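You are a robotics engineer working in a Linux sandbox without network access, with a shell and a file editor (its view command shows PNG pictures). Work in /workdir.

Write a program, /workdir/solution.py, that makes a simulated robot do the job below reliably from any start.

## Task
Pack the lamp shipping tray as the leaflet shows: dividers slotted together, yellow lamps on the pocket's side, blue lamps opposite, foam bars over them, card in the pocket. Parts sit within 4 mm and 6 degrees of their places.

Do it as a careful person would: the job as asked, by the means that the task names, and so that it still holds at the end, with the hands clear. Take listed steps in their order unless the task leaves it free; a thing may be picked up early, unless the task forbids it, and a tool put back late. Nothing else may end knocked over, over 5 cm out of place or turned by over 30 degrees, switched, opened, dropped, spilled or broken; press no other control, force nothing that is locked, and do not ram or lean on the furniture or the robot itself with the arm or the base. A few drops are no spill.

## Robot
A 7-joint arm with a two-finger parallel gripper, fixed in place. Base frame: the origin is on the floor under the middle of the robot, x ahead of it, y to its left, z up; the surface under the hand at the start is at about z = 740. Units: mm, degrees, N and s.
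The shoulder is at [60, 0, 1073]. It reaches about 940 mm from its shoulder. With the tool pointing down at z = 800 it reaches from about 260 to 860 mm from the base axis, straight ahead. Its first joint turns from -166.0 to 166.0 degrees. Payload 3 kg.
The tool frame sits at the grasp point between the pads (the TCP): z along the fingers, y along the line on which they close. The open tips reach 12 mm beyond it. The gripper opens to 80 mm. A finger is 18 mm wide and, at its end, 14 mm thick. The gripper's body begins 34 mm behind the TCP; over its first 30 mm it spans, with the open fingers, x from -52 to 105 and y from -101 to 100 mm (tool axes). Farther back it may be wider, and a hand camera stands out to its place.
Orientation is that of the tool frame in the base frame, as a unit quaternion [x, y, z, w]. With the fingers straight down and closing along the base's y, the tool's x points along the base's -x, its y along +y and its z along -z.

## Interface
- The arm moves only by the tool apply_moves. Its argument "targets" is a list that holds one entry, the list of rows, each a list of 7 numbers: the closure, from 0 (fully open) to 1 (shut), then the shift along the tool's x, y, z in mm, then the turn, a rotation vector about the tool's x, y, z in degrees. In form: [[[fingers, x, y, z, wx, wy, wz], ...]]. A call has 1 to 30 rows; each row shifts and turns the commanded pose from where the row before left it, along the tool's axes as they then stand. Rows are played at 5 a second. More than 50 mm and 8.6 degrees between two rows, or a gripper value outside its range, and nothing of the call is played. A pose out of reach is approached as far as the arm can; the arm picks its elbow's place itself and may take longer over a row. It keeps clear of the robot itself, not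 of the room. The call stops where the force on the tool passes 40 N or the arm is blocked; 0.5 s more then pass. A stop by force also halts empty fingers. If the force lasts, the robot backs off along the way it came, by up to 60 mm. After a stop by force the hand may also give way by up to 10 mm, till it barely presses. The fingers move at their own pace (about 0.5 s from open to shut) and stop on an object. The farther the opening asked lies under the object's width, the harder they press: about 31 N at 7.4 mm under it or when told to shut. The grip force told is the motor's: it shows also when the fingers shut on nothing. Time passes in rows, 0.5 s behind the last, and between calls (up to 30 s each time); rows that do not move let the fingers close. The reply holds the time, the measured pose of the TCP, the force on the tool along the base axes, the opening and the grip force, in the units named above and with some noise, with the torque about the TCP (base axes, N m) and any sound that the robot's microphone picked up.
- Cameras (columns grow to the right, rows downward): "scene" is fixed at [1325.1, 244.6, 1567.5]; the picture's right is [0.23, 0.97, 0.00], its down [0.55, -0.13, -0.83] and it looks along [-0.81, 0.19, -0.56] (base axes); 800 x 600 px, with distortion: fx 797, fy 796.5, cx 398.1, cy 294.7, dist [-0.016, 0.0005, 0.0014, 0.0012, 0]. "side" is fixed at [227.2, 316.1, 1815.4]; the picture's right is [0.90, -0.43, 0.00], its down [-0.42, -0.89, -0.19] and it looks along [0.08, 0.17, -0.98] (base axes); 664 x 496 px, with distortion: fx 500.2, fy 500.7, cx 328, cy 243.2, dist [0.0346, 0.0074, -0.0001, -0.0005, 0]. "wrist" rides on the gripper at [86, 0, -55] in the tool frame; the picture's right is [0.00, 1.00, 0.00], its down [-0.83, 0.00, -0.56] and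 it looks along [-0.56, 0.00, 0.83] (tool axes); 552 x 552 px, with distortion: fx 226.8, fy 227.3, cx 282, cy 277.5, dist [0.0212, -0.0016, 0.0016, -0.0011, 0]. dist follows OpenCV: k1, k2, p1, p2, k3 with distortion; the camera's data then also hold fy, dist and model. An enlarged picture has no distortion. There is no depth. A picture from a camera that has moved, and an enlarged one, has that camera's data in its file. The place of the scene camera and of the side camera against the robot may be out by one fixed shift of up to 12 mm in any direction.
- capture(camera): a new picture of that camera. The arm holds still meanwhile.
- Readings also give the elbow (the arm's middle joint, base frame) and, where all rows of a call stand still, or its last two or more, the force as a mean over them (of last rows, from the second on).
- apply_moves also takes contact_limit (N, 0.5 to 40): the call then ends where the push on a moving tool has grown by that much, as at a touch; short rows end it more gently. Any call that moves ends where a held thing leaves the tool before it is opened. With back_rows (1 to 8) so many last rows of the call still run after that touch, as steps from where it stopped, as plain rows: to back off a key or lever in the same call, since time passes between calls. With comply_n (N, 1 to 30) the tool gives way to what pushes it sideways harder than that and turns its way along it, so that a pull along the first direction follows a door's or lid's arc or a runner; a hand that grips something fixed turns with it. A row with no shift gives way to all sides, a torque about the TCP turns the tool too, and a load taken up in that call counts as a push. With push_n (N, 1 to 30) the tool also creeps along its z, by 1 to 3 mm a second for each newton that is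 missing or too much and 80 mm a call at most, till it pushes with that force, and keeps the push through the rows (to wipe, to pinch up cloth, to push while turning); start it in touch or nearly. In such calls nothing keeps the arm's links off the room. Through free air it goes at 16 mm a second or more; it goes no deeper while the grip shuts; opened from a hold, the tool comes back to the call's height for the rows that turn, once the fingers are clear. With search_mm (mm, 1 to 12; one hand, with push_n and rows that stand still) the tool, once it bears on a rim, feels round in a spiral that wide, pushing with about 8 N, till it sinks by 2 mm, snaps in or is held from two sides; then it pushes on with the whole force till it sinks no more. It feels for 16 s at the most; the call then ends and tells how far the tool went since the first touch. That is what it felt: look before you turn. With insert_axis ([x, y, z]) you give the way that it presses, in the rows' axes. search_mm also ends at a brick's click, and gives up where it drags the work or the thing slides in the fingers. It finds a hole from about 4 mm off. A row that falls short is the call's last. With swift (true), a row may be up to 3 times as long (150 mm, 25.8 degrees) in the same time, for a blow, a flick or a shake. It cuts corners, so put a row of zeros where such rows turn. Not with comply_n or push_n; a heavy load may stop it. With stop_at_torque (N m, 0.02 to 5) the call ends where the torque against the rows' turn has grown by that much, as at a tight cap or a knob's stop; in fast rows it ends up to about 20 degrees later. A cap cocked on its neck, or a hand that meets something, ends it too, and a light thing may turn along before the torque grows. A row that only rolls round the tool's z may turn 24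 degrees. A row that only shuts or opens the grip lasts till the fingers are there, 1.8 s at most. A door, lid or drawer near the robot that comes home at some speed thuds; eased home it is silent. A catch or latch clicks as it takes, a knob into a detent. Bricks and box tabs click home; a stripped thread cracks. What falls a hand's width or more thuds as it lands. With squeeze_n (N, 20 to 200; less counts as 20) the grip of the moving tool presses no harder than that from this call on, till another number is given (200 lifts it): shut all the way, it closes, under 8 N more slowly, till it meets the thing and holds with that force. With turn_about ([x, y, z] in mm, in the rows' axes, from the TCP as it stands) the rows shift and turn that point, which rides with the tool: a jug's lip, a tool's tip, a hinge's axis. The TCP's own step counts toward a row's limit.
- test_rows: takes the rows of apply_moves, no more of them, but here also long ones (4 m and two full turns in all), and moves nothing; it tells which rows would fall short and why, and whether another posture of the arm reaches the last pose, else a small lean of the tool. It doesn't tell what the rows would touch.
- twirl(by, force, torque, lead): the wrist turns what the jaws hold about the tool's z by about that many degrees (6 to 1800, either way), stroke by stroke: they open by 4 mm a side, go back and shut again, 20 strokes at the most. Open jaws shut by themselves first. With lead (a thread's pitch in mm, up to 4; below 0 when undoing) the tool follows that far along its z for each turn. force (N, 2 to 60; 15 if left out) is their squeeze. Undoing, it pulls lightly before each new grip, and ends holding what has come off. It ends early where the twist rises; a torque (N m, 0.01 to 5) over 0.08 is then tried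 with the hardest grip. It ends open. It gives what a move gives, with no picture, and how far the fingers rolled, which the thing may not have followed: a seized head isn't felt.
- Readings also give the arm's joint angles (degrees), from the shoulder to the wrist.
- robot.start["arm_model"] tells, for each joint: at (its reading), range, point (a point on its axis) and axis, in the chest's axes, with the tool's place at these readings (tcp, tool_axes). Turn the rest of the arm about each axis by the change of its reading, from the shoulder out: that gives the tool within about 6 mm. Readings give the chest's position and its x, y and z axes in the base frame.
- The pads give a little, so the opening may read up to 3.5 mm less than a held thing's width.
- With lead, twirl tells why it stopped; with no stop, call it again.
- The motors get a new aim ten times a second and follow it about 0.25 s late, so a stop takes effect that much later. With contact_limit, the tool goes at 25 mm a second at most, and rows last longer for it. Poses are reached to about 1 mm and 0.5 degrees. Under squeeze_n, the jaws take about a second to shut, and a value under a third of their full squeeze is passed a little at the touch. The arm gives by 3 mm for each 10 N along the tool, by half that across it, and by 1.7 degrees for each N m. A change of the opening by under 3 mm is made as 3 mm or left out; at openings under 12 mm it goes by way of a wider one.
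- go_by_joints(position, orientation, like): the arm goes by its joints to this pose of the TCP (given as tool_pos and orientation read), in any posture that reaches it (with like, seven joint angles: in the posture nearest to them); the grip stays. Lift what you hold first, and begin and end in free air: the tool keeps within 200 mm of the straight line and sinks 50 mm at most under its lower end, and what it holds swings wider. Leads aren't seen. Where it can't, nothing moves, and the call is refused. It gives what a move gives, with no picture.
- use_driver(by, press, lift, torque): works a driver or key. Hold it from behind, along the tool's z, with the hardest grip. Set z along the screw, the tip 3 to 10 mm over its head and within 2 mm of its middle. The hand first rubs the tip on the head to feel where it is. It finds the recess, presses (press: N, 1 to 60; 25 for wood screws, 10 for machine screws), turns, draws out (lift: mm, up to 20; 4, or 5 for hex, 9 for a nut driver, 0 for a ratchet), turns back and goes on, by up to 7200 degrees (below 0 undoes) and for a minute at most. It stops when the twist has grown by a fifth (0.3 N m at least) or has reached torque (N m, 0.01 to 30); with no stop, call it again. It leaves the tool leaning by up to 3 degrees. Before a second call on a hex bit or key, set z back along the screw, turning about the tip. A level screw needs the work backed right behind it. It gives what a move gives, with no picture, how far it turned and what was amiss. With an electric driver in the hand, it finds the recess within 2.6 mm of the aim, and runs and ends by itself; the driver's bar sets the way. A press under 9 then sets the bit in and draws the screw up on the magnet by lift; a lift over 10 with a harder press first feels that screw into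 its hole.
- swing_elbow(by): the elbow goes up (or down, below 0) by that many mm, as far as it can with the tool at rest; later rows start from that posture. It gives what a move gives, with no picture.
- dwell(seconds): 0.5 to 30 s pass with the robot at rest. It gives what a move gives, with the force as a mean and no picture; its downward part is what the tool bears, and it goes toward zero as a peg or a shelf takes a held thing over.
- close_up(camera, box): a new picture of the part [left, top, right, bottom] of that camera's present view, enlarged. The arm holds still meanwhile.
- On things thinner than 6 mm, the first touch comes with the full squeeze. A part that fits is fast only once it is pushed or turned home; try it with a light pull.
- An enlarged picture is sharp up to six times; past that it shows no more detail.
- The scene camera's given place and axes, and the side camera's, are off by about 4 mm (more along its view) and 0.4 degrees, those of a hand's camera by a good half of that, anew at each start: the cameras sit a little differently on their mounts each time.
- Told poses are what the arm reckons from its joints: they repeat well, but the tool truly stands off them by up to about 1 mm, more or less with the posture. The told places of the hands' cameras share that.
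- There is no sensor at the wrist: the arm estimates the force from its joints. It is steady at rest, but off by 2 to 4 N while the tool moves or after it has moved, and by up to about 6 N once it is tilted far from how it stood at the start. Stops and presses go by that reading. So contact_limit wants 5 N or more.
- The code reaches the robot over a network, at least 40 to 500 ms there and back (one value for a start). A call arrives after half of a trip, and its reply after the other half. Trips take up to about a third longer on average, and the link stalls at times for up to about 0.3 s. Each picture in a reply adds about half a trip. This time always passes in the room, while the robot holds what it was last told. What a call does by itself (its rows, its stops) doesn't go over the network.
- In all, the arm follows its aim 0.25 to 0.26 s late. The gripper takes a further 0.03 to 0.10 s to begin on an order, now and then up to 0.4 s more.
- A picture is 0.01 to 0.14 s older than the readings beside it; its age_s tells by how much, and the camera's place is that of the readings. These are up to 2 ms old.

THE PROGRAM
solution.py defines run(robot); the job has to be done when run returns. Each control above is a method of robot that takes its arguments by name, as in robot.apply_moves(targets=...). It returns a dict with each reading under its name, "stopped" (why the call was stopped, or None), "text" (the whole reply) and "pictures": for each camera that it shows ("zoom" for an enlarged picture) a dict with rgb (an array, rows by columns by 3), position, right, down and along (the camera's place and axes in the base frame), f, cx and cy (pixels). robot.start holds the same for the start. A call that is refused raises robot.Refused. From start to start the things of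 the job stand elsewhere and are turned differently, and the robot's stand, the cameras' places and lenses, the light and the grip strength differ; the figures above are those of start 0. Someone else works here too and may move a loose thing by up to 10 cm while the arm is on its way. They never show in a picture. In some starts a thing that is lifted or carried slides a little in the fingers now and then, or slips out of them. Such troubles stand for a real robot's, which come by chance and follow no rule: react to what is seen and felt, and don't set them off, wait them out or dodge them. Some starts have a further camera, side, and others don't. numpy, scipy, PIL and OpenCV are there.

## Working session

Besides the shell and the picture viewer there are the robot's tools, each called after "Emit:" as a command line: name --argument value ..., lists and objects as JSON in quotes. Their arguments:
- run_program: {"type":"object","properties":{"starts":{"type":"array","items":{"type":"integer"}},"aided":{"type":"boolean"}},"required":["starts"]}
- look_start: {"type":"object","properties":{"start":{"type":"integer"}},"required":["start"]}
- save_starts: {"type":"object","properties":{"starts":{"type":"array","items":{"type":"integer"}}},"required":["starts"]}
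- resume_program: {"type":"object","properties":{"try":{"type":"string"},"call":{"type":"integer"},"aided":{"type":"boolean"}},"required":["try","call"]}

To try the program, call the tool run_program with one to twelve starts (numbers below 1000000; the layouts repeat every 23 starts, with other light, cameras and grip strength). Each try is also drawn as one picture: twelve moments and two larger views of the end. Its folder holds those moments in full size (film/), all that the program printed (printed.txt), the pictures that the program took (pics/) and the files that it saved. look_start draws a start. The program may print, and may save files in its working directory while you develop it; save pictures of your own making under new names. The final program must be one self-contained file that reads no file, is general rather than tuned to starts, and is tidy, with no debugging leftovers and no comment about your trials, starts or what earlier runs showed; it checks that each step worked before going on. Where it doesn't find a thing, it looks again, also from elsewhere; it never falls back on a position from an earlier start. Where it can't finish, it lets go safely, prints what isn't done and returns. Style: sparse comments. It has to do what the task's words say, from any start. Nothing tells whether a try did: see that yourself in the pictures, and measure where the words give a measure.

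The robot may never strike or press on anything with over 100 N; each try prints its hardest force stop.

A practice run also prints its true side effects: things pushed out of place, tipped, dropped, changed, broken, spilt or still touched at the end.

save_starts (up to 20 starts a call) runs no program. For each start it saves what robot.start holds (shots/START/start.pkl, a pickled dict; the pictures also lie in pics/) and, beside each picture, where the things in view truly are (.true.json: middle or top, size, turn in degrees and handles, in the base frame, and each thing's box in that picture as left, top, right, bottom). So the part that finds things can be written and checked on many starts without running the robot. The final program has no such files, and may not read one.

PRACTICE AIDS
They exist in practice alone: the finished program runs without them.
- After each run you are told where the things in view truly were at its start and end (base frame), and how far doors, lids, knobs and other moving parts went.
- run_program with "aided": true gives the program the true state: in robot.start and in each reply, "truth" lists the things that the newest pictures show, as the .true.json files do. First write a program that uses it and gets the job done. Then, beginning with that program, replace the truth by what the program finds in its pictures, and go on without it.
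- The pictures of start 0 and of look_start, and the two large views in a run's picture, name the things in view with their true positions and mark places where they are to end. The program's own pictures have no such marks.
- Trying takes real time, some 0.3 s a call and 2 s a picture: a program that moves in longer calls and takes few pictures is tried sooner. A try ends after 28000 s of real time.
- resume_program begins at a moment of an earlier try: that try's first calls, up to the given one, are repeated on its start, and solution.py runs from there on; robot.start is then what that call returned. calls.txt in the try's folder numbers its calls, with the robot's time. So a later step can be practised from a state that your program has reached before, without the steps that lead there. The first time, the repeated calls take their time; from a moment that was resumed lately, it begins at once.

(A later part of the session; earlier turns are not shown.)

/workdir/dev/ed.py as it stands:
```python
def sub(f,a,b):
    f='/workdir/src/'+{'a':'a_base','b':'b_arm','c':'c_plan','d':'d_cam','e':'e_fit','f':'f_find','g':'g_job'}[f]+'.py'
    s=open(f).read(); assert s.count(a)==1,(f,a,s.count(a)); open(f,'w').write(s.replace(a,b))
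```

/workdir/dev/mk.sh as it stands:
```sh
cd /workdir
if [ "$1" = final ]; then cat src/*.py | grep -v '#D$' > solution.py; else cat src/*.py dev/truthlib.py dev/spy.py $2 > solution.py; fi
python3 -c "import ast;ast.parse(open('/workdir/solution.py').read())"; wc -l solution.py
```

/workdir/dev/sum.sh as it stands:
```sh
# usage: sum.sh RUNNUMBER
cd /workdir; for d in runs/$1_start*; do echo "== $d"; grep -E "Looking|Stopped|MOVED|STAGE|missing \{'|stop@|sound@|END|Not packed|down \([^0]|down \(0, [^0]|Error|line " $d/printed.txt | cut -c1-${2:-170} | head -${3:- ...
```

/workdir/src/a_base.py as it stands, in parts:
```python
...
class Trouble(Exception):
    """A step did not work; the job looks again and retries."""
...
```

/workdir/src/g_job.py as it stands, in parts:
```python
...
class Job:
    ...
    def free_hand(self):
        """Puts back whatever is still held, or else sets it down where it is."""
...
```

```bash
cd /workdir; sh dev/sum.sh 049 200 12; grep -v -E "^       " runs/049_start153/printed.txt | grep -v -E "stock (foam|card)" | cut -c1-230 | grep -n -B22 -A14 -m1 "Looking again"; grep -h "lamp packs" runs/049_start153/printed.txt | cut -c1-170
```

```text
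== runs/049_start152
foam bar STAGE cost 35 G [0. 0. 6.] [-0. -0. 90.] from [  17. -152.    9. -177.    0.] to [ 220. -219.    9.  180.    0.] [call 323 p59 t606 real 386 cpu 89 365MB]
END [call 390 p68 t731 real 438 cpu 93 365MB]
== runs/049_start153
   stop@298: stopped in row 5: the held thing left the tool; the commanded pose is  [ 0.3 -0.4 -1.7]
Looking again: stopped in row 5: the held thing left the tool; the commanded pose is now the measured one
   sound@299: ['heard: thud, thud']
  missing {'yellow lamp': 1} front -274.5 [call 328 p61 t520 real 368 cpu 99 436MB]
  missing {'yellow lamp': 1} front -274.5 [call 374 p71 t580 real 397 cpu 109 528MB]
Looking again: no yellow lamp in sight
  missing {'yellow lamp': 1} front -274.5 [call 408 p78 t624 real 428 cpu 128 528MB]
  missing {'yellow lamp': 1} front -274.5 [call 459 p88 t690 real 461 cpu 138 561MB]
Looking again: no yellow lamp in sight
  missing {'yellow lamp': 1} front -274.5 [call 495 p95 t736 real 494 cpu 157 561MB]
  missing {'yellow lamp': 1} front -274.5 [call 544 p105 t799 real 524 cpu 167 572MB]
Looking again: no yellow lamp in sight
== runs/049_start154
foam bar STAGE cost 110 G [-54.   7.   6.] [-0. -0. 90.] from [   1. -131.    9.  180.    0.] to [ 200. -179.    9.  180.    0.] [call 333 p59 t636 real 396 cpu 91 341MB]
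END [call 399 p68 t758 real 447 cpu 96 341MB]
== runs/049_start155
foam bar STAGE cost 47 G [0. 7. 6.] [-0. -0. 90.] from [  25. -133.    9.  177.    0.] to [ 220. -180.    9.  180.    0.] [call 331 p59 t556 real 377 cpu 86 372MB]
END [call 401 p68 t671 real 430 cpu 90 372MB]
91-   rests e0.58 c0.36 [-0.6  0.5  0.   0.1  0. ]  true 
92-yellow lamp packs cost 38 G [ 0.  0. 38.] [-0.  0.  0.] from [-376.  -68.   57.   60.    0.] to [ 27. -33.  63.  60.   0.] [call 242 p44 t396 real 295 cpu 75 361MB]
93-   look e0.53 c0.38 shift [0.4 0.3 0. ] 
94-   look e0.62 c0.46 shift [-0.4 -0.3  0. ] 
95-   gripped 30.7 36.3 off [ 0.2  0.2 -1.1]  [  64.   37.   20.  104.  -18.   42. -100.]
96-   in hand e0.44 -> 0.64 [-1.6  0.  -0.8  0.   1.1] was  now 
97-   down (0, 0) aim -3 height -0.2 [-1.1 -1.1 -1.7] 30.7
98-   seated e0.65 c0.29 [-0.3  0.5  0.  -0.1  0. ]
99-   rests e0.65 c0.29 [-0.3  0.5  0.  -0.1  0. ]  true 
100-yellow lamp packs cost 38 G [ 0.  0. 38.] [-0.  0.  0.] from [-348. -133.   57.   60.    0.] to [ 81. -33.  63.  45.   0.] [call 264 p48 t433 real 316 cpu 79 361MB]
101-   look e0.53 c0.41 shift [0.1 0.7 0. ] 
102-   look e0.64 c0.54 shift [-0.5 -0.3  0. ] 
103-   gripped 31.0 36.2 off [ 0.1 -0.1 -0.5]  [ 63.  28.  22. 120. -18.  34. -98.]
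104-   in hand e0.60 -> 0.67 [-0.7  0.  -0.7  0.   1.5] was  now 
105-   down (0, 0) aim -3 height 0.0 [ 0.5 -1.  -1.1] 31.0
106-   seated e0.70 c0.44 [ 0.9  0.3  0.  -0.1  0. ]
107-   rests e0.70 c0.44 [ 0.9  0.3  0.  -0.1  0. ]  true 
108-yellow lamp packs cost 48 G [ 0.  0. 38.] [-0.  0.  0.] from [-288. -216.   57.   45.    0.] to [-27. -33.  63.  45.   0.] [call 284 p52 t468 real 332 cpu 80 361MB]
109-   look e0.64 c0.50 shift [-0.1  0.3  0. ] 
110-   look e0.71 c0.51 shift [-0.5 -0.3  0. ] 
111-   gripped 31.0 35.9 off [ 0.1 -0.4 -0.5]  [ 60.  15.  23. 142. -15.  24. -84.]
112-   stop@298: stopped in row 5: the held thing left the tool; the commanded pose is  [ 0.3 -0.4 -1.7]
113:Looking again: stopped in row 5: the held thing left the tool; the commanded pose is now the measured one
114-[call 298 p54 t488 real 339 cpu 81 361MB]
115-   sound@299: ['heard: thud, thud']
116-  missing {'yellow lamp': 1} front -274.5 [call 328 p61 t520 real 368 cpu 99 436MB]
117-  missing {'yellow lamp': 1} front -274.5 [call 374 p71 t580 real 397 cpu 109 528MB]
118-Looking again: no yellow lamp in sight
119-[call 374 p71 t580 real 397 cpu 109 528MB]
120-  missing {'yellow lamp': 1} front -274.5 [call 408 p78 t624 real 428 cpu 128 528MB]
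121-  missing {'yellow lamp': 1} front -274.5 [call 459 p88 t690 real 461 cpu 138 561MB]
122-Looking again: no yellow lamp in sight
123-[call 459 p88 t690 real 461 cpu 138 561MB]
124-  missing {'yellow lamp': 1} front -274.5 [call 495 p95 t736 real 494 cpu 157 561MB]
125-  missing {'yellow lamp': 1} front -274.5 [call 544 p105 t799 real 524 cpu 167 572MB]
126-Looking again: no yellow lamp in sight
127-[call 544 p105 t799 real 524 cpu 167 572MB]
blue lamp packs cost 38 G [ 0.  0. 38.] [-0.  0.  0.] from [-268.  -81.   65.  -90.    0.] to [-81.  33.  63. -90.   0.] [call 130 p24 t218 real 185 cpu 55 361MB]
blue lamp packs cost 38 G [ 0.  0. 38.] [-0.  0.  0.] from [-341.    2.   57.  -90.    0.] to [ 27.  33.  63. -90.   0.] [call 153 p28 t255 real 205 cpu 58 361MB]
blue lamp packs cost 39 G [ 0.  0. 38.] [-0.  0.  0.] from [-268.   43.   65.  -90.    0.] to [  81.   33.   63. -135.    0.] [call 176 p32 t290 real 225 cpu 60 361MB]
blue lamp packs cost 70 G [ 0.  0. 38.] [-0. 30.  0.] from [-295.  220.   57.  -75.    0.] to [-27.  33.  63.  30.   0.] [call 197 p36 t323 real 242 cpu 62 361MB]
yellow lamp packs cost 38 G [ 0.  0. 38.] [-0.  0.  0.] from [-217.  127.   57.   30.    0.] to [-81. -33.  63.  30.   0.] [call 219 p40 t358 real 271 cpu 70 361MB]
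yellow lamp packs cost 38 G [ 0.  0. 38.] [-0.  0.  0.] from [-376.  -68.   57.   60.    0.] to [ 27. -33.  63.  60.   0.] [call 242 p44 t396 real 295 cpu 75 361MB]
yellow lamp packs cost 38 G [ 0.  0. 38.] [-0.  0.  0.] from [-348. -133.   57.   60.    0.] to [ 81. -33.  63.  45.   0.] [call 264 p48 t433 real 316 cpu 79 361MB]
yellow lamp packs cost 48 G [ 0.  0. 38.] [-0.  0.  0.] from [-288. -216.   57.   45.    0.] to [-27. -33.  63.  45.   0.] [call 284 p52 t468 real 332 cpu 80 361MB]
```

View /workdir/runs/049_start153/film.png

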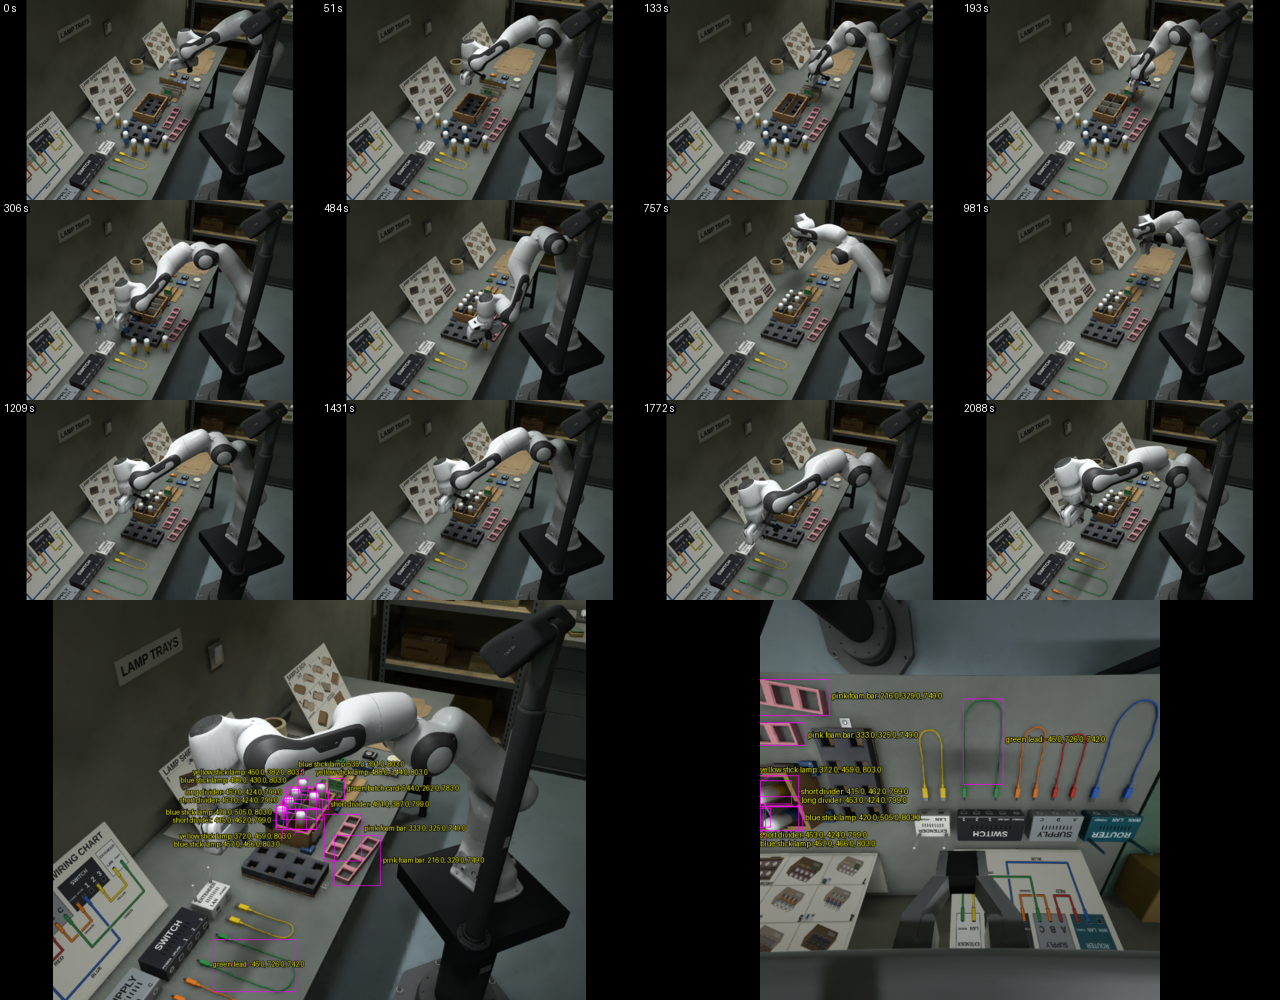

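```bash
cd /workdir && python3 - <<'E'
import sys
sys.path.insert(0,'/workdir/dev')
from ed import sub
sub('a', '''class Blocked(Trouble):
''', '''class Lost(Trouble):
    """A search of the whole bench did not turn up the next part."""


class Blocked(Trouble):
''')
sub('g', '''        if not things:
            raise Trouble(f'no {kind} in sight')
''', '''        if not things:
            raise Lost(f'no {kind} in sight')
''')
sub('g', '''                upset = True
                self.free_hand()
''', '''                tries[len(undone)] += 3 * isinstance(trouble, Lost)
                upset = True
                self.free_hand()
''')
E
sh dev/mk.sh dev; tail -32 src/g_job.py
```

```text
2120 solution.py
        return [kind for kind in PLACES for _ in (self.bench.vacant(kind) if self.bench else PLACES[kind])]

    def run(self):
        tries, upset = collections.Counter(), False
        while (undone := self.undone()) and tries[len(undone)] < TRIES_PER_PART:
            tries[len(undone)] += 1
            try:
                if self.bench:
                    self.unwind()
                if not self.first_views:
                    self.explore()
                elif upset:
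                    self.take_stock(self.overview())
                upset = False
                if undone := self.undone():
                    self.advance(undone[0])
            except (Trouble, self.robot.Refused) as trouble:
                print('Looking again:', trouble)
                dbg(calls())  #D
                tries[len(undone)] += 3 * isinstance(trouble, Lost)
                upset = True
                self.free_hand()
        self.arm.move(raised(self.arm.T, 100))


def run(robot):
    robot = spy(robot)  #D
    job = Job(robot)
    job.run()
    undone = ', '.join(f'{n} x {kind}' for kind, n in collections.Counter(job.undone()).items())
    print(f'Not packed: {undone}' if undone else 'The tray is packed.')
    finish(job)  #D
```

Emit:
run_program --starts '[156,157,158,159]'

```text
start 156: the program ran to its end; ended at 690 s after 396 calls; force stops 0; side effects: none; picture: runs/050_start156/film.png
truly, at the start (base frame, mm): long divider middle [648.0, 212.0, 765.0], turned 32.0 degrees; short divider middle [602.0, 345.0, 771.0], turned 45.0 degrees; short divider middle [626.0, 322.0, 771.0], turned 45.0 degrees; short divider middle [649.0, 298.0, 771.0], turned 45.0 degrees; green batch card middle [579.0, 368.0, 783.0], turned 45.0 degrees; yellow stick lamp middle [102.0, 681.0, 797.0], turned -133.0 degrees; yellow stick lamp middle [288.0, 616.0, 805.0], turned -45.0 degrees; yellow stick lamp middle [332.0, 660.0, 805.0], turned -45.0 degrees; yellow stick lamp middle [352.0, 839.0, 797.0], turned 150.0 degrees; pink foam bar middle [332.0, 391.0, 749.0], turned 142.0 degrees; blue stick lamp middle [235.0, 772.0, 797.0], turned -8.0 degrees; blue stick lamp middle [170.0, 742.0, 797.0], turned -122.0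 degrees; blue stick lamp middle [440.0, 738.0, 797.0], turned -84.0 degrees; blue stick lamp middle [169.0, 535.0, 797.0], turned 43.0 degrees; pink foam bar middle [390.0, 442.0, 749.0], turned -46.0 degrees; lamp shipping tray middle [485.0, 528.0, 775.0], turned -45.0 degrees
truly, at the end (base frame, mm): long divider middle [488.0, 531.0, 799.0], turned 135.0 degrees; short divider middle [450.0, 569.0, 799.0], turned 45.0 degrees; short divider middle [488.0, 531.0, 799.0], turned 45.0 degrees; short divider middle [527.0, 493.0, 799.0], turned 46.0 degrees; green batch card middle [394.0, 513.0, 802.0], turned 135.0 degrees; yellow stick lamp middle [407.0, 564.0, 803.0], turned -133.0 degrees; yellow stick lamp middle [446.0, 526.0, 803.0], turned -45.0 degrees; yellow stick lamp middle [484.0, 488.0, 803.0], turned -45.0 degrees; yellow stick lamp middle [523.0, 449.0, 803.0], turned -165.0 degrees; pink foam bar middle [513.0, 554.0, 833.0], turned 135.0 degrees; blue stick lamp middle [570.0, 497.0, 803.0], turned 127.0 degrees; blue stick lamp middle [531.0, 535.0, 803.0], turned -122.0 degrees; blue stick lamp middle [492.0, 574.0, 803.0], turned 171.0 degrees; blue stick lamp middle [454.0, 612.0, 803.0], turned 44.0 degrees; pink foam bar middle [464.0, 508.0, 833.0], turned 136.0 degrees; lamp shipping tray middle [485.0, 528.0, 775.0], turned -45.0 degrees

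start 157: the program ran to its end; ended at 706 s after 422 calls; force stops 0; side effects: none; picture: runs/050_start157/film.png
truly, at the start (base frame, mm): long divider middle [741.0, 231.0, 765.0], turned 53.0 degrees; short divider middle [638.0, 310.0, 771.0], turned 45.0 degrees; short divider middle [661.0, 286.0, 771.0], turned 45.0 degrees; short divider middle [684.0, 263.0, 771.0], turned 45.0 degrees; green batch card middle [614.0, 333.0, 783.0], turned 45.0 degrees; yellow stick lamp middle [211.0, 511.0, 797.0], turned -115.0 degrees; yellow stick lamp middle [286.0, 754.0, 797.0], turned -111.0 degrees; yellow stick lamp middle [276.0, 458.0, 797.0], turned 125.0 degrees; yellow stick lamp middle [412.0, 824.0, 797.0], turned 173.0 degrees; pink foam bar middle [368.0, 331.0, 749.0], turned -48.0 degrees; blue stick lamp middle [233.0, 583.0, 805.0], turned -45.0 degrees; blue stick lamp middle [533.0, 667.0, 797.0], turned -11.0 degrees; blue stick lamp middle [110.0, 613.0, 797.0], turned 79.0 degrees; blue stick lamp middle [453.0, 719.0, 797.0], turned -77.0 degrees; pink foam bar middle [431.0, 402.0, 749.0], turned -45.0 degrees; lamp shipping tray middle [521.0, 492.0, 775.0], turned -45.0 degrees
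truly, at the end (base frame, mm): long divider middle [524.0, 495.0, 799.0], turned 135.0 degrees; short divider middle [486.0, 533.0, 799.0], turned 45.0 degrees; short divider middle [524.0, 495.0, 799.0], turned 45.0 degrees; short divider middle [562.0, 457.0, 799.0], turned 45.0 degrees; green batch card middle [429.0, 477.0, 802.0], turned 135.0 degrees; yellow stick lamp middle [443.0, 529.0, 803.0], turned -115.0 degrees; yellow stick lamp middle [557.0, 415.0, 803.0], turned -127.0 degrees; yellow stick lamp middle [481.0, 491.0, 803.0], turned 125.0 degrees; yellow stick lamp middle [520.0, 452.0, 803.0], turned 113.0 degrees; pink foam bar middle [546.0, 518.0, 833.0], turned -45.0 degrees; blue stick lamp middle [489.0, 576.0, 803.0], turned -45.0 degrees; blue stick lamp middle [528.0, 537.0, 803.0], turned 64.0 degrees; blue stick lamp middle [567.0, 500.0, 803.0], turned 79.0 degrees; blue stick lamp middle [605.0, 461.0, 803.0], turned 58.0 degrees; pink foam bar middle [500.0, 471.0, 833.0], turned -45.0 degrees; lamp shipping tray middle [521.0, 492.0, 775.0], turned -45.0 degrees

start 158: the program ran to its end; ended at 1002 s after 580 calls; force stops 0; side effects: none; picture: runs/050_start158/film.png
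truly, at the start (base frame, mm): long divider middle [739.0, 281.0, 765.0], turned 41.0 degrees; short divider middle [602.0, 345.0, 771.0], turned 45.0 degrees; short divider middle [626.0, 322.0, 771.0], turned 45.0 degrees; short divider middle [649.0, 298.0, 771.0], turned 45.0 degrees; green batch card middle [579.0, 368.0, 783.0], turned 45.0 degrees; yellow stick lamp middle [244.0, 572.0, 805.0], turned -45.0 degrees; yellow stick lamp middle [213.0, 725.0, 797.0], turned 94.0 degrees; yellow stick lamp middle [103.0, 626.0, 797.0], turned 79.0 degrees; yellow stick lamp middle [429.0, 798.0, 797.0], turned -27.0 degrees; pink foam bar middle [383.0, 334.0, 749.0], turned -34.0 degrees; blue stick lamp middle [353.0, 837.0, 797.0], turned -17.0 degrees; blue stick lamp middle [136.0, 711.0, 797.0], turned 29.0 degrees; blue stick lamp middle [270.0, 802.0, 797.0], turned -24.0 degrees; blue stick lamp middle [150.0, 545.0, 797.0], turned -106.0 degrees; pink foam bar middle [395.0, 438.0, 749.0], turned -45.0 degrees; lamp shipping tray middle [485.0, 528.0, 775.0], turned -45.0 degrees
truly, at the end (base frame, mm): long divider middle [488.0, 530.0, 799.0], turned 135.0 degrees; short divider middle [526.0, 492.0, 799.0], turned 45.0 degrees; short divider middle [488.0, 530.0, 799.0], turned 45.0 degrees; short divider middle [450.0, 569.0, 799.0], turned 45.0 degrees; green batch card middle [394.0, 514.0, 802.0], turned 135.0 degrees; yellow stick lamp middle [407.0, 564.0, 803.0], turned -45.0 degrees; yellow stick lamp middle [483.0, 488.0, 803.0], turned 94.0 degrees; yellow stick lamp middle [521.0, 450.0, 803.0], turned 50.0 degrees; yellow stick lamp middle [446.0, 525.0, 803.0], turned 18.0 degrees; pink foam bar middle [511.0, 553.0, 833.0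], turned -45.0 degrees; blue stick lamp middle [492.0, 573.0, 803.0], turned -76.0 degrees; blue stick lamp middle [455.0, 610.0, 803.0], turned 29.0 degrees; blue stick lamp middle [569.0, 496.0, 803.0], turned -24.0 degrees; blue stick lamp middle [530.0, 534.0, 803.0], turned -107.0 degrees; pink foam bar middle [464.0, 507.0, 833.0], turned -45.0 degrees; lamp shipping tray middle [485.0, 527.0, 775.0], turned -45.0 degrees

start 159: the program ran to its end; ended at 757 s after 424 calls; force stops 0; side effects: none; picture: runs/050_start159/film.png
truly, at the start (base frame, mm): long divider middle [779.0, 169.0, 771.0], turned 45.0 degrees; short divider middle [709.0, 239.0, 771.0], turned 45.0 degrees; short divider middle [732.0, 216.0, 771.0], turned 45.0 degrees; short divider middle [755.0, 192.0, 771.0], turned 45.0 degrees; green batch card middle [685.0, 262.0, 783.0], turned 45.0 degrees; yellow stick lamp middle [472.0, 520.0, 797.0], turned -135.0 degrees; yellow stick lamp middle [387.0, 712.0, 797.0], turned -141.0 degrees; yellow stick lamp middle [365.0, 375.0, 797.0], turned 8.0 degrees; yellow stick lamp middle [329.0, 672.0, 797.0], turned -129.0 degrees; pink foam bar middle [521.0, 171.0, 749.0], turned 125.0 degrees; blue stick lamp middle [547.0, 753.0, 797.0], turned 158.0 degrees; blue stick lamp middle [221.0, 577.0, 797.0], turned 82.0 degrees; blue stick lamp middle [244.0, 455.0, 797.0], turned -167.0 degrees; blue stick lamp middle [276.0, 611.0, 797.0], turned 134.0 degrees; pink foam bar middle [501.0, 332.0, 749.0], turned -45.0 degrees; remote middle [751.0, 6.0, 748.0], turned -48.0 degrees
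truly, at the end (base frame, mm): long divider middle [594.0, 424.0, 799.0], turned 135.0 degrees; short divider middle [556.0, 462.0, 799.0], turned 45.0 degrees; short divider middle [633.0, 385.0, 799.0], turned 45.0 degrees; short divider middle [594.0, 423.0, 799.0], turned 45.0 degrees; green batch card middle [499.0, 407.0, 802.0], turned 135.0 degrees; yellow stick lamp middle [553.0, 420.0, 803.0], turned -135.0 degrees; yellow stick lamp middle [592.0, 382.0, 803.0], turned -142.0 degrees; yellow stick lamp middle [629.0, 343.0, 803.0], turned 9.0 degrees; yellow stick lamp middle [514.0, 457.0, 803.0], turned -128.0 degrees; pink foam bar middle [617.0, 448.0, 833.0], turned 136.0 degrees; blue stick lamp middle [599.0, 466.0, 803.0], turned 113.0 degrees; blue stick lamp middle [561.0, 504.0, 803.0], turned 82.0 degrees; blue stick lamp middle [676.0, 390.0, 803.0], turned 133.0 degrees; blue stick lamp middle [637.0, 429.0, 803.0], turned 134.0 degrees; pink foam bar middle [571.0, 401.0, 833.0], turned -45.0 degrees; lamp shipping tray middle [592.0, 421.0, 775.0], turned -45.0 degrees
```

```bash
cd /workdir; sh dev/sum.sh 050 200 30; grep -v -E "^       " runs/050_start158/printed.txt | grep -v -E "stock (foam|card)" | cut -c1-200 | grep -B8 -A16 "Looking again" | head -110
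```

```text
== runs/050_start156
foam bar STAGE cost 60 G [-54.   7.   6.] [-0. -0. 90.] from [  -7. -131.    9.  179.    0.] to [ -80. -220.    9.    0.    0.] [call 328 p59 t574 real 289 cpu 77 373MB]
END [call 396 p68 t690 real 337 cpu 81 373MB]
== runs/050_start157
yellow lamp STAGE cost 92 G [ 0.  0. 32.] [ -0. -42.   0.] from [-312.  154.   57.  105.    0.] to [-340.  -50.   57.   60.    0.] [call 285 p52 t483 real 291 cpu 105 525MB]
foam bar STAGE cost 61 G [-54.   7.   6.] [-0. -0. 90.] from [  -0. -131.    9.  180.    0.] to [ 140. -200.    9.  180.    0.] [call 353 p63 t595 real 339 cpu 111 525MB]
END [call 422 p72 t706 real 377 cpu 115 525MB]
== runs/050_start158
blue lamp STAGE cost 89 G [ 0.  0. 32.] [ -0. -37.   0.] from [-313.  122.   57.  105.    0.] to [-380.  -69.   57.   45.    0.] [call 192 p36 t333 real 193 cpu 65 383MB]
   stop@225: stopped in row 6: the held thing left the tool; the commanded pose is  [1.4 0.  0.6]
Looking again: stopped in row 6: the held thing left the tool; the commanded pose is now the measured one
blue lamp STAGE cost 211 G [ 6.  0. 32.] [-0. 90.  0.] from [-454.  -78.   20.  -78.   85.] to [ 300. -199.   16.  180.   90.] [call 259 p49 t436 real 272 cpu 106 453MB]
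blue lamp STAGE cost 226 G [ 6.  0. 32.] [-0. 90.  0.] from [-457.  -77.   16.  -91.   90.] to [ 300. -199.   16.  180.   90.] [call 261 p50 t472 real 293 cpu 119 453MB]
Looking again: no free way
Looking again: no free way
blue lamp STAGE cost 82 G [ 0.  0. 32.] [ -0. -90.   0.] from [ 296. -203.   16.  -87.   90.] to [ 300. -209.   57.  165.    0.] [call 356 p68 t618 real 370 cpu 155 510MB]
foam bar STAGE cost 64 G [-54.   7.   6.] [-0. -0. 90.] from [  -0. -131.    9.  180.    0.] to [ 240. -219.    9.  180.    0.] [call 515 p95 t893 real 470 cpu 173 510MB]
END [call 580 p104 t1002 real 506 cpu 178 510MB]
== runs/050_start159
blue lamp STAGE cost 106 G [ 0.  0. 32.] [ -0. -42.   0.] from [-266.  200.   57.   90.    0.] to [-340. -110.   57.   45.    0.] [call 199 p36 t360 real 195 cpu 61 352MB]
foam bar STAGE cost 56 G [-54.   7.   6.] [-0. -0. 90.] from [  -0. -131.    9.  180.    0.] to [ 140. -200.    9.  180.    0.] [call 361 p63 t643 real 318 cpu 84 352MB]
END [call 424 p72 t757 real 359 cpu 88 352MB]
   gripped 30.7 41.4 off [ 0.6 -0.1 -1.1]  [  60.   77.   23.   45.  -49.   28. -144.]
   in hand e0.50 -> 0.53 [-1.8 -0.  -6.9 -0.   3.4] was  now 
   rests e0.83 c0.42 [ 0.8 -0.5  0.  -0.   0. ]  true 
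blue lamp packs cost 39 G [ 0.  0. 38.] [-0.  0.  0.] from [-379.  -69.   57.   45.    0.] to [-27.  33.  63.  45.   0.] [call 214 p40 t381 real 209 cpu 66 383MB]
   look e0.52 c0.24 shift [ 0.  0. -0.] 
   look e0.66 c0.31 shift [ 0.1 -0.1 -0. ] 
   gripped 30.7 41.2 off [ 0.2  0.2 -0.4]  [ 64.  58.  26.  69. -26.  59. -87.]
   stop@225: stopped in row 6: the held thing left the tool; the commanded pose is  [1.4 0.  0.6]
Looking again: stopped in row 6: the held thing left the tool; the commanded pose is now the measured one
[call 225 p42 t398 real 215 cpu 66 383MB]
  stock blue lamp [-454.  -78.   20. -118.   85.] 
  stock yellow lamp [-202. -143.   65.   45.    0.] 
  stock yellow lamp [-340. -204.   57.   45.    0.] 
  stock yellow lamp [-231.  148.   57.   45.    0.] 
  stock yellow lamp [-332.  -57.   57.   45.    0.] 
  missing {} front -274.0 [call 259 p49 t436 real 250 cpu 88 453MB]
blue lamp STAGE cost 211 G [ 6.  0. 32.] [-0. 90.  0.] from [-454.  -78.   20.  -78.   85.] to [ 300. -199.   16.  180.   90.] [call 259 p49 t436 real 272 cpu 106 453MB]
   look e0.51 c0.60 shift [ 3.9 -1.8  3.3] 
blue lamp STAGE cost 226 G [ 6.  0. 32.] [-0. 90.  0.] from [-457.  -77.   16.  -91.   90.] to [ 300. -199.   16.  180.   90.] [call 261 p50 t472 real 293 cpu 119 453MB]
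   look e0.61 c0.64 shift [ 0.  -0.3  0. ] 
   look e0.42 c0.62 shift [ 0.  -0.2  0.3] 
   gripped 29.9 40.0 off [-0.2 -0.9  0. ]  [ 85.  77.  11.  43. -27.  52. -31.]
   in hand e0.16 -> 0.45 [ 4.6  0.  -5.2 -0.   3.2] was  now 
   rests e0.58 c0.58 [  1.1   4.    5.1 165.    2.4]  true 
blue lamp packs cost 93 G [ 0.  0. 38.] [-0. 30.  0.] from [ 296. -204.   16.   64.   90.] to [-27.  33.  63.  30.   0.] [call 285 p54 t524 real 311 cpu 120 453MB]
Looking again: no free way
[call 285 p54 t524 real 311 cpu 121 453MB]
  stock blue lamp [ 296. -203.   16.   93.   90.] 
  stock yellow lamp [-202. -143.   65.   45.    0.] 
  stock yellow lamp [-340. -204.   57.   45.    0.] 
  stock yellow lamp [-231.  149.   57.   45.    0.] 
  stock yellow lamp [-332.  -57.   57.   45.    0.] 
  missing {} front -274.0 [call 322 p61 t567 real 339 cpu 135 510MB]
blue lamp packs cost 107 G [ 0.  0. 38.] [-0. 15.  0.] from [ 296. -203.   16.  -85.   90.] to [-27.  33.  63.  30.   0.] [call 322 p61 t567 real 339 cpu 136 510MB]
Looking again: no free way
[call 322 p61 t567 real 340 cpu 136 510MB]
  stock blue lamp [ 296. -203.   16.  -87.   90.] 
  stock yellow lamp [-202. -143.   65.   45.    0.] 
  stock yellow lamp [-340. -204.   57.   45.    0.] 
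  stock yellow lamp [-231.  148.   57.   45.    0.] 
  stock yellow lamp [-332.  -57.   57.   45.    0.] 
  missing {} front -274.0 [call 356 p68 t618 real 366 cpu 150 510MB]
blue lamp STAGE cost 82 G [ 0.  0. 32.] [ -0. -90.   0.] from [ 296. -203.   16.  -87.   90.] to [ 300. -209.   57.  165.    0.] [call 356 p68 t618 real 370 cpu 155 510MB]
   look e0.71 c0.51 shift [0.  0.1 0.7] 
   look e0.86 c0.45 shift [ 0.  -0.1  0.1] 
   gripped 30.4 41.1 off [-1.4  0.2  0.6]  [ 33.  30. -12. 135.  20.  17. -44.]
   in hand e0.61 -> 0.77 [ 1.5  0.  -0.6 -0.   1.4] was  now 
   rests e0.74 c0.33 [   2.4    0.6    0.  -120.     0. ]  true 
blue lamp packs cost 41 G [ 0.  0. 38.] [-0.  0.  0.] from [ 298. -209.   57.  180.    0.] to [ -27.   33.   63. -150.    0.] [call 380 p72 t677 real 386 cpu 156 510MB]
   look e0.59 c0.42 shift [-0.1 -0.1  0. ] 
   look e0.70 c0.50 shift [ 0.1  0.1 -0. ] 
```

Emit:
run_program --starts '[160,161,162,163]'

```text
start 160: the program ran to its end; ended at 635 s after 380 calls; force stops 0; side effects: none; picture: runs/051_start160/film.png
truly, at the start (base frame, mm): long divider middle [779.0, 98.0, 771.0], turned 45.0 degrees; short divider middle [709.0, 168.0, 771.0], turned 45.0 degrees; short divider middle [732.0, 145.0, 771.0], turned 45.0 degrees; short divider middle [755.0, 122.0, 771.0], turned 45.0 degrees; green batch card middle [685.0, 192.0, 783.0], turned 45.0 degrees; yellow stick lamp middle [330.0, 337.0, 797.0], turned -28.0 degrees; yellow stick lamp middle [575.0, 550.0, 797.0], turned -126.0 degrees; yellow stick lamp middle [438.0, 483.0, 805.0], turned -45.0 degrees; yellow stick lamp middle [189.0, 450.0, 797.0], turned 174.0 degrees; pink foam bar middle [442.0, 196.0, 749.0], turned -49.0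 degrees; blue stick lamp middle [292.0, 561.0, 797.0], turned -21.0 degrees; blue stick lamp middle [347.0, 486.0, 805.0], turned -45.0 degrees; blue stick lamp middle [399.0, 633.0, 797.0], turned -13.0 degrees; blue stick lamp middle [340.0, 603.0, 797.0], turned 25.0 degrees; pink foam bar middle [470.0, 289.0, 749.0], turned -42.0 degrees; yellow lead middle [215.0, 589.0, 743.0]
truly, at the end (base frame, mm): long divider middle [593.0, 353.0, 799.0], turned 135.0 degrees; short divider middle [631.0, 315.0, 799.0], turned 45.0 degrees; short divider middle [593.0, 354.0, 799.0], turned 45.0 degrees; short divider middle [555.0, 391.0, 799.0], turned 45.0 degrees; green batch card middle [500.0, 336.0, 802.0], turned 135.0 degrees; yellow stick lamp middle [589.0, 311.0, 803.0], turned -148.0 degrees; yellow stick lamp middle [551.0, 349.0, 803.0], turned -126.0 degrees; yellow stick lamp middle [512.0, 388.0, 803.0], turned -46.0 degrees; yellow stick lamp middle [627.0, 273.0, 803.0], turned 114.0 degrees; pink foam bar middle [615.0, 377.0, 833.0], turned -46.0 degrees; blue stick lamp middle [674.0, 319.0, 803.0], turned -66.0 degrees; blue stick lamp middle [559.0, 434.0, 803.0], turned -46.0 degrees; blue stick lamp middle [597.0, 397.0, 803.0], turned -12.0 degrees; blue stick lamp middle [635.0, 358.0, 803.0], turned 25.0 degrees; pink foam bar middle [570.0, 329.0, 833.0], turned -45.0 degrees; lamp shipping tray middle [590.0, 351.0, 775.0], turned -45.0 degrees

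start 161: the program ran to its end; ended at 651 s after 400 calls; force stops 0; side effects: none; picture: runs/051_start161/film.png
truly, at the start (base frame, mm): long divider middle [669.0, 552.0, 765.0], turned 88.0 degrees; short divider middle [532.0, 570.0, 771.0], turned 90.0 degrees; short divider middle [565.0, 570.0, 771.0], turned 90.0 degrees; short divider middle [598.0, 570.0, 771.0], turned 90.0 degrees; green batch card middle [499.0, 570.0, 783.0], turned 90.0 degrees; yellow stick lamp middle [148.0, 733.0, 797.0], turned -103.0 degrees; yellow stick lamp middle [-9.0, 763.0, 797.0], turned -6.0 degrees; yellow stick lamp middle [129.0, 386.0, 797.0], turned 116.0 degrees; yellow stick lamp middle [81.0, 758.0, 797.0], turned 162.0 degrees; pink foam bar middle [291.0, 392.0, 749.0], turned 175.0 degrees; blue stick lamp middle [-35.0, 566.0, 797.0], turned 39.0 degrees; blue stick lamp middle [-19.0, 675.0, 797.0], turned 0.0 degrees; blue stick lamp middle [52.0, 601.0, 805.0], turned 0.0 degrees; blue stick lamp middle [-34.0, 439.0, 797.0], turned -53.0 degrees; pink foam bar middle [341.0, 483.0, 749.0], turned -1.0 degrees; lamp shipping tray middle [320.0, 616.0, 775.0], turned 0.0 degrees
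truly, at the end (base frame, mm): long divider middle [321.0, 620.0, 799.0], turned -180.0 degrees; short divider middle [266.0, 619.0, 799.0], turned 90.0 degrees; short divider middle [321.0, 620.0, 799.0], turned 90.0 degrees; short divider middle [375.0, 620.0, 799.0], turned 90.0 degrees; green batch card middle [267.0, 542.0, 802.0], turned 180.0 degrees; yellow stick lamp middle [239.0, 587.0, 803.0], turned -103.0 degrees; yellow stick lamp middle [293.0, 586.0, 803.0], turned -6.0 degrees; yellow stick lamp middle [401.0, 587.0, 803.0], turned -5.0 degrees; yellow stick lamp middle [347.0, 587.0, 803.0], turned 162.0 degrees; pink foam bar middle [321.0, 652.0, 833.0], turned -180.0 degrees; blue stick lamp middle [349.0, 652.0, 803.0], turned 39.0 degrees; blue stick lamp middle [402.0, 653.0, 803.0], turned -45.0 degrees; blue stick lamp middle [240.0, 653.0, 803.0], turned -1.0 degrees; blue stick lamp middle [294.0, 653.0, 803.0], turned 8.0 degrees; pink foam bar middle [321.0, 586.0, 833.0], turned 0.0 degrees; lamp shipping tray middle [321.0, 616.0, 775.0], turned 0.0 degrees

start 162: the program ran to its end; ended at 962 s after 540 calls; force stops 0; side effects: none; picture: runs/051_start162/film.png
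truly, at the start (base frame, mm): long divider middle [676.0, 139.0, 742.0], turned 48.0 degrees; short divider middle [567.0, 239.0, 771.0], turned 45.0 degrees; short divider middle [590.0, 216.0, 771.0], turned 45.0 degrees; short divider middle [614.0, 192.0, 771.0], turned 45.0 degrees; green batch card middle [544.0, 262.0, 783.0], turned 45.0 degrees; yellow stick lamp middle [55.0, 514.0, 797.0], turned 37.0 degrees; yellow stick lamp middle [254.0, 701.0, 797.0], turned -21.0 degrees; yellow stick lamp middle [426.0, 641.0, 797.0], turned 53.0 degrees; yellow stick lamp middle [137.0, 603.0, 797.0], turned -20.0 degrees; pink foam bar middle [304.0, 278.0, 749.0], turned -37.0 degrees; blue stick lamp middle [479.0, 730.0, 797.0], turned -118.0 degrees; blue stick lamp middle [179.0, 380.0, 797.0], turned 91.0 degrees; blue stick lamp middle [250.0, 600.0, 805.0], turned -45.0 degrees; blue stick lamp middle [205.0, 668.0, 797.0], turned 107.0 degrees; pink foam bar middle [360.0, 332.0, 749.0], turned -45.0 degrees; yellow lead middle [73.0, 660.0, 743.0]
truly, at the end (base frame, mm): long divider middle [452.0, 424.0, 799.0], turned -45.0 degrees; short divider middle [414.0, 462.0, 799.0], turned 45.0 degrees; short divider middle [452.0, 424.0, 799.0], turned 45.0 degrees; short divider middle [490.0, 386.0, 799.0], turned 45.0 degrees; green batch card middle [358.0, 406.0, 802.0], turned 135.0 degrees; yellow stick lamp middle [486.0, 343.0, 803.0], turned 82.0 degrees; yellow stick lamp middle [448.0, 382.0, 803.0], turned -20.0 degrees; yellow stick lamp middle [371.0, 458.0, 803.0], turned 53.0 degrees; yellow stick lamp middle [410.0, 419.0, 803.0], turned -78.0 degrees; pink foam bar middle [476.0, 447.0, 833.0], turned -45.0 degrees; blue stick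 lamp middle [457.0, 466.0, 803.0], turned 152.0 degrees; blue stick lamp middle [533.0, 390.0, 803.0], turned -44.0 degrees; blue stick lamp middle [419.0, 506.0, 803.0], turned -45.0 degrees; blue stick lamp middle [495.0, 429.0, 803.0], turned 109.0 degrees; pink foam bar middle [430.0, 400.0, 833.0], turned -45.0 degrees; lamp shipping tray middle [450.0, 422.0, 775.0], turned -45.0 degrees

start 163: the program ran to its end; ended at 817 s after 417 calls; force stops 0; side effects: none; picture: runs/051_start163/film.png
truly, at the start (base frame, mm): long divider middle [632.0, 236.0, 765.0], turned 42.0 degrees; short divider middle [496.0, 310.0, 771.0], turned 45.0 degrees; short divider middle [520.0, 286.0, 771.0], turned 45.0 degrees; short divider middle [543.0, 263.0, 771.0], turned 45.0 degrees; green batch card middle [473.0, 333.0, 783.0], turned 45.0 degrees; yellow stick lamp middle [138.0, 537.0, 805.0], turned -45.0 degrees; yellow stick lamp middle [-10.0, 585.0, 797.0], turned 142.0 degrees; yellow stick lamp middle [226.0, 624.0, 805.0], turned -45.0 degrees; yellow stick lamp middle [24.0, 523.0, 797.0], turned -13.0 degrees; pink foam bar middle [163.0, 409.0, 749.0], turned -46.0 degrees; blue stick lamp middle [175.0, 488.0, 797.0], turned 83.0 degrees; blue stick lamp middle [283.0, 817.0, 797.0], turned -99.0 degrees; blue stick lamp middle [365.0, 702.0, 797.0], turned -51.0 degrees; blue stick lamp middle [96.0, 716.0, 797.0], turned 176.0 degrees; pink foam bar middle [312.0, 370.0, 749.0], turned -42.0 degrees; remote middle [539.0, 76.0, 748.0], turned -48.0 degrees
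truly, at the end (base frame, mm): long divider middle [382.0, 495.0, 799.0], turned 135.0 degrees; short divider middle [420.0, 457.0, 799.0], turned 45.0 degrees; short divider middle [344.0, 533.0, 799.0], turned 45.0 degrees; short divider middle [382.0, 495.0, 799.0], turned 45.0 degrees; green batch card middle [287.0, 477.0, 802.0], turned 135.0 degrees; yellow stick lamp middle [378.0, 454.0, 803.0], turned -45.0 degrees; yellow stick lamp middle [340.0, 490.0, 803.0], turned 171.0 degrees; yellow stick lamp middle [300.0, 529.0, 803.0], turned -44.0 degrees; yellow stick lamp middle [416.0, 415.0, 803.0], turned -13.0 degrees; pink foam bar middle [405.0, 519.0, 833.0], turned -45.0 degrees; blue stick lamp middle [386.0, 538.0, 803.0], turned 83.0 degrees; blue stick lamp middle [463.0, 462.0, 803.0], turned 21.0 degrees; blue stick lamp middle [347.0, 576.0, 803.0], turned -52.0 degrees; blue stick lamp middle [425.0, 500.0, 803.0], turned 176.0 degrees; pink foam bar middle [359.0, 472.0, 833.0], turned -45.0 degrees; lamp shipping tray middle [379.0, 493.0, 775.0], turned -45.0 degrees
```

Emit:
run_program --starts '[164,165,166,167]'

```text
start 164: the program ran to its end; ended at 645 s after 406 calls; force stops 0; side effects: none; picture: runs/052_start164/film.png
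truly, at the start (base frame, mm): long divider middle [684.0, -276.0, 745.0], turned 3.0 degrees; short divider middle [670.0, -132.0, 771.0], turned 0.0 degrees; short divider middle [670.0, -165.0, 771.0], turned 0.0 degrees; short divider middle [670.0, -198.0, 771.0], turned 0.0 degrees; green batch card middle [670.0, -99.0, 783.0], turned 0.0 degrees; yellow stick lamp middle [474.0, 272.0, 797.0], turned 30.0 degrees; yellow stick lamp middle [855.0, 385.0, 797.0], turned 119.0 degrees; yellow stick lamp middle [600.0, 439.0, 797.0], turned 57.0 degrees; yellow stick lamp middle [875.0, 256.0, 797.0], turned -144.0 degrees; pink foam bar middle [518.0, -143.0, 749.0], turned 87.0 degrees; blue stick lamp middle [577.0, 348.0, 805.0], turned -90.0 degrees; blue stick lamp middle [504.0, 411.0, 797.0], turned 144.0 degrees; blue stick lamp middle [497.0, 348.0, 797.0], turned -28.0 degrees; blue stick lamp middle [661.0, 436.0, 797.0], turned 48.0 degrees; pink foam bar middle [538.0, 125.0, 749.0], turned 110.0 degrees; lamp shipping tray middle [716.0, 80.0, 775.0], turned -90.0 degrees
truly, at the end (base frame, mm): long divider middle [719.0, 80.0, 799.0], turned 90.0 degrees; short divider middle [720.0, 25.0, 799.0], turned 0.0 degrees; short divider middle [720.0, 79.0, 799.0], turned 0.0 degrees; short divider middle [719.0, 134.0, 799.0], turned 0.0 degrees; green batch card middle [642.0, 134.0, 802.0], turned 90.0 degrees; yellow stick lamp middle [686.0, 106.0, 803.0], turned 31.0 degrees; yellow stick lamp middle [686.0, -2.0, 803.0], turned 134.0 degrees; yellow stick lamp middle [686.0, 161.0, 803.0], turned 57.0 degrees; yellow stick lamp middle [687.0, 52.0, 803.0], turned -87.0 degrees; pink foam bar middle [752.0, 80.0, 833.0], turned 90.0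 degrees; blue stick lamp middle [752.0, 160.0, 803.0], turned -90.0 degrees; blue stick lamp middle [753.0, -1.0, 803.0], turned 144.0 degrees; blue stick lamp middle [752.0, 107.0, 803.0], turned -13.0 degrees; blue stick lamp middle [753.0, 52.0, 803.0], turned 48.0 degrees; pink foam bar middle [686.0, 78.0, 833.0], turned 90.0 degrees; lamp shipping tray middle [716.0, 79.0, 775.0], turned -90.0 degrees
truly, parts that move: brown sample box right front ear turns from 90 (shut) to 0 (open) degrees: -0 at the start, -0 to -0 on the way, -0 at the end

start 165: the program ran to its end; ended at 829 s after 458 calls; force stops 0; side effects: none; picture: runs/052_start165/film.png
truly, at the start (base frame, mm): long divider middle [811.0, 218.0, 765.0], turned 46.0 degrees; short divider middle [673.0, 274.0, 771.0], turned 45.0 degrees; short divider middle [697.0, 251.0, 771.0], turned 45.0 degrees; short divider middle [720.0, 228.0, 771.0], turned 45.0 degrees; green batch card middle [650.0, 298.0, 783.0], turned 45.0 degrees; yellow stick lamp middle [540.0, 740.0, 797.0], turned -166.0 degrees; yellow stick lamp middle [230.0, 635.0, 797.0], turned 69.0 degrees; yellow stick lamp middle [333.0, 441.0, 797.0], turned -175.0 degrees; yellow stick lamp middle [439.0, 748.0, 797.0], turned -106.0 degrees; pink foam bar middle [417.0, 291.0, 749.0], turned -41.0 degrees; blue stick lamp middle [220.0, 466.0, 797.0], turned -19.0 degrees; blue stick lamp middle [267.0, 422.0, 797.0], turned -153.0 degrees; blue stick lamp middle [419.0, 815.0, 797.0], turned 112.0 degrees; blue stick lamp middle [170.0, 539.0, 797.0], turned 116.0 degrees; pink foam bar middle [484.0, 339.0, 749.0], turned -49.0 degrees; lamp shipping tray middle [556.0, 457.0, 775.0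], turned -45.0 degrees
truly, at the end (base frame, mm): long divider middle [559.0, 459.0, 799.0], turned 135.0 degrees; short divider middle [597.0, 421.0, 799.0], turned 45.0 degrees; short divider middle [521.0, 497.0, 799.0], turned 45.0 degrees; short divider middle [559.0, 458.0, 799.0], turned 45.0 degrees; green batch card middle [465.0, 442.0, 802.0], turned 135.0 degrees; yellow stick lamp middle [593.0, 379.0, 803.0], turned -106.0 degrees; yellow stick lamp middle [517.0, 455.0, 803.0], turned 68.0 degrees; yellow stick lamp middle [479.0, 493.0, 803.0], turned -174.0 degrees; yellow stick lamp middle [555.0, 416.0, 803.0], turned -167.0 degrees; pink foam bar middle [582.0, 482.0, 833.0], turned -45.0 degrees; blue stick lamp middle [564.0, 502.0, 803.0], turned -19.0 degrees; blue stick lamp middle [639.0, 426.0, 803.0], turned 132.0 degrees; blue stick lamp middle [602.0, 463.0, 803.0], turned 53.0 degrees; blue stick lamp middle [525.0, 540.0, 803.0], turned 115.0 degrees; pink foam bar middle [536.0, 436.0, 833.0], turned -45.0 degrees; lamp shipping tray middle [557.0, 456.0, 775.0], turned -45.0 degrees

start 166: the program ran to its end; ended at 920 s after 545 calls; force stops 0; side effects: none; picture: runs/052_start166/film.png
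truly, at the start (base frame, mm): long divider middle [603.0, 216.0, 765.0], turned 50.0 degrees; short divider middle [496.0, 310.0, 771.0], turned 45.0 degrees; short divider middle [520.0, 286.0, 771.0], turned 45.0 degrees; short divider middle [543.0, 263.0, 771.0], turned 45.0 degrees; green batch card middle [473.0, 333.0, 783.0], turned 45.0 degrees; yellow stick lamp middle [439.0, 601.0, 797.0], turned 31.0 degrees; yellow stick lamp middle [167.0, 765.0, 797.0], turned 174.0 degrees; yellow stick lamp middle [251.0, 305.0, 797.0], turned -49.0 degrees; yellow stick lamp middle [269.0, 668.0, 805.0], turned -45.0 degrees; pink foam bar middle [160.0, 412.0, 749.0], turned -46.0 degrees; blue stick lamp middle [14.0, 653.0, 797.0], turned -18.0 degrees; blue stick lamp middle [322.0, 739.0, 797.0], turned 51.0 degrees; blue stick lamp middle [376.0, 685.0, 797.0], turned -168.0 degrees; blue stick lamp middle [271.0, 873.0, 797.0], turned 74.0 degrees; pink foam bar middle [302.0, 364.0, 749.0], turned -46.0 degrees; yellow lead middle [2.0, 731.0, 743.0]
truly, at the end (base frame, mm): long divider middle [382.0, 495.0, 799.0], turned 135.0 degrees; short divider middle [344.0, 533.0, 799.0], turned 45.0 degrees; short divider middle [420.0, 457.0, 799.0], turned 45.0 degrees; short divider middle [382.0, 495.0, 799.0], turned 45.0 degrees; green batch card middle [287.0, 479.0, 802.0], turned 135.0 degrees; yellow stick lamp middle [417.0, 415.0, 803.0], turned 31.0 degrees; yellow stick lamp middle [340.0, 491.0, 803.0], turned 174.0 degrees; yellow stick lamp middle [378.0, 454.0, 803.0], turned -64.0 degrees; yellow stick lamp middle [302.0, 529.0, 803.0], turned -45.0 degrees; pink foam bar middle [406.0, 518.0, 833.0], turned -45.0 degrees; blue stick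 lamp middle [348.0, 576.0, 803.0], turned -17.0 degrees; blue stick lamp middle [387.0, 538.0, 803.0], turned 67.0 degrees; blue stick lamp middle [463.0, 462.0, 803.0], turned -168.0 degrees; blue stick lamp middle [425.0, 500.0, 803.0], turned -82.0 degrees; pink foam bar middle [360.0, 471.0, 833.0], turned -45.0 degrees; lamp shipping tray middle [380.0, 493.0, 775.0], turned -45.0 degrees

start 167: the program ran to its end; ended at 729 s after 426 calls; force stops 0; side effects: none; picture: runs/052_start167/film.png
truly, at the start (base frame, mm): long divider middle [631.0, 570.0, 771.0], turned 90.0 degrees; short divider middle [532.0, 570.0, 771.0], turned 90.0 degrees; short divider middle [565.0, 570.0, 771.0], turned 90.0 degrees; short divider middle [598.0, 570.0, 771.0], turned 90.0 degrees; green batch card middle [499.0, 570.0, 783.0], turned 90.0 degrees; yellow stick lamp middle [-23.0, 773.0, 797.0], turned 72.0 degrees; yellow stick lamp middle [159.0, 395.0, 797.0], turned 134.0 degrees; yellow stick lamp middle [-24.0, 621.0, 797.0], turned -51.0 degrees; yellow stick lamp middle [250.0, 751.0, 797.0], turned -38.0 degrees; pink foam bar middle [330.0, 401.0, 749.0], turned 1.0 degrees; blue stick lamp middle [-53.0, 526.0, 797.0], turned -163.0 degrees; blue stick lamp middle [80.0, 388.0, 797.0], turned -179.0 degrees; blue stick lamp middle [92.0, 802.0, 797.0], turned 158.0 degrees; blue stick lamp middle [-24.0, 402.0, 797.0], turned 163.0 degrees; pink foam bar middle [290.0, 491.0, 749.0], turned 0.0 degrees; yellow lead middle [-115.0, 518.0, 743.0]
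truly, at the end (base frame, mm): long divider middle [321.0, 621.0, 799.0], turned 180.0 degrees; short divider middle [320.0, 620.0, 799.0], turned 90.0 degrees; short divider middle [375.0, 620.0, 799.0], turned 90.0 degrees; short divider middle [267.0, 621.0, 799.0], turned 90.0 degrees; green batch card middle [266.0, 541.0, 802.0], turned -180.0 degrees; yellow stick lamp middle [293.0, 588.0, 803.0], turned 72.0 degrees; yellow stick lamp middle [401.0, 588.0, 803.0], turned 104.0 degrees; yellow stick lamp middle [239.0, 588.0, 803.0], turned -51.0 degrees; yellow stick lamp middle [347.0, 587.0, 803.0], turned -38.0 degrees; pink foam bar middle [320.0, 652.0, 833.0], turned 0.0 degrees; blue stick lamp middle [240.0, 654.0, 803.0], turned -164.0 degrees; blue stick lamp middle [294.0, 654.0, 803.0], turned 106.0 degrees; blue stick lamp middle [401.0, 653.0, 803.0], turned -158.0 degrees; blue stick lamp middle [347.0, 653.0, 803.0], turned -152.0 degrees; pink foam bar middle [320.0, 588.0, 833.0], turned 0.0 degrees; lamp shipping tray middle [321.0, 617.0, 775.0], turned 0.0 degrees
```

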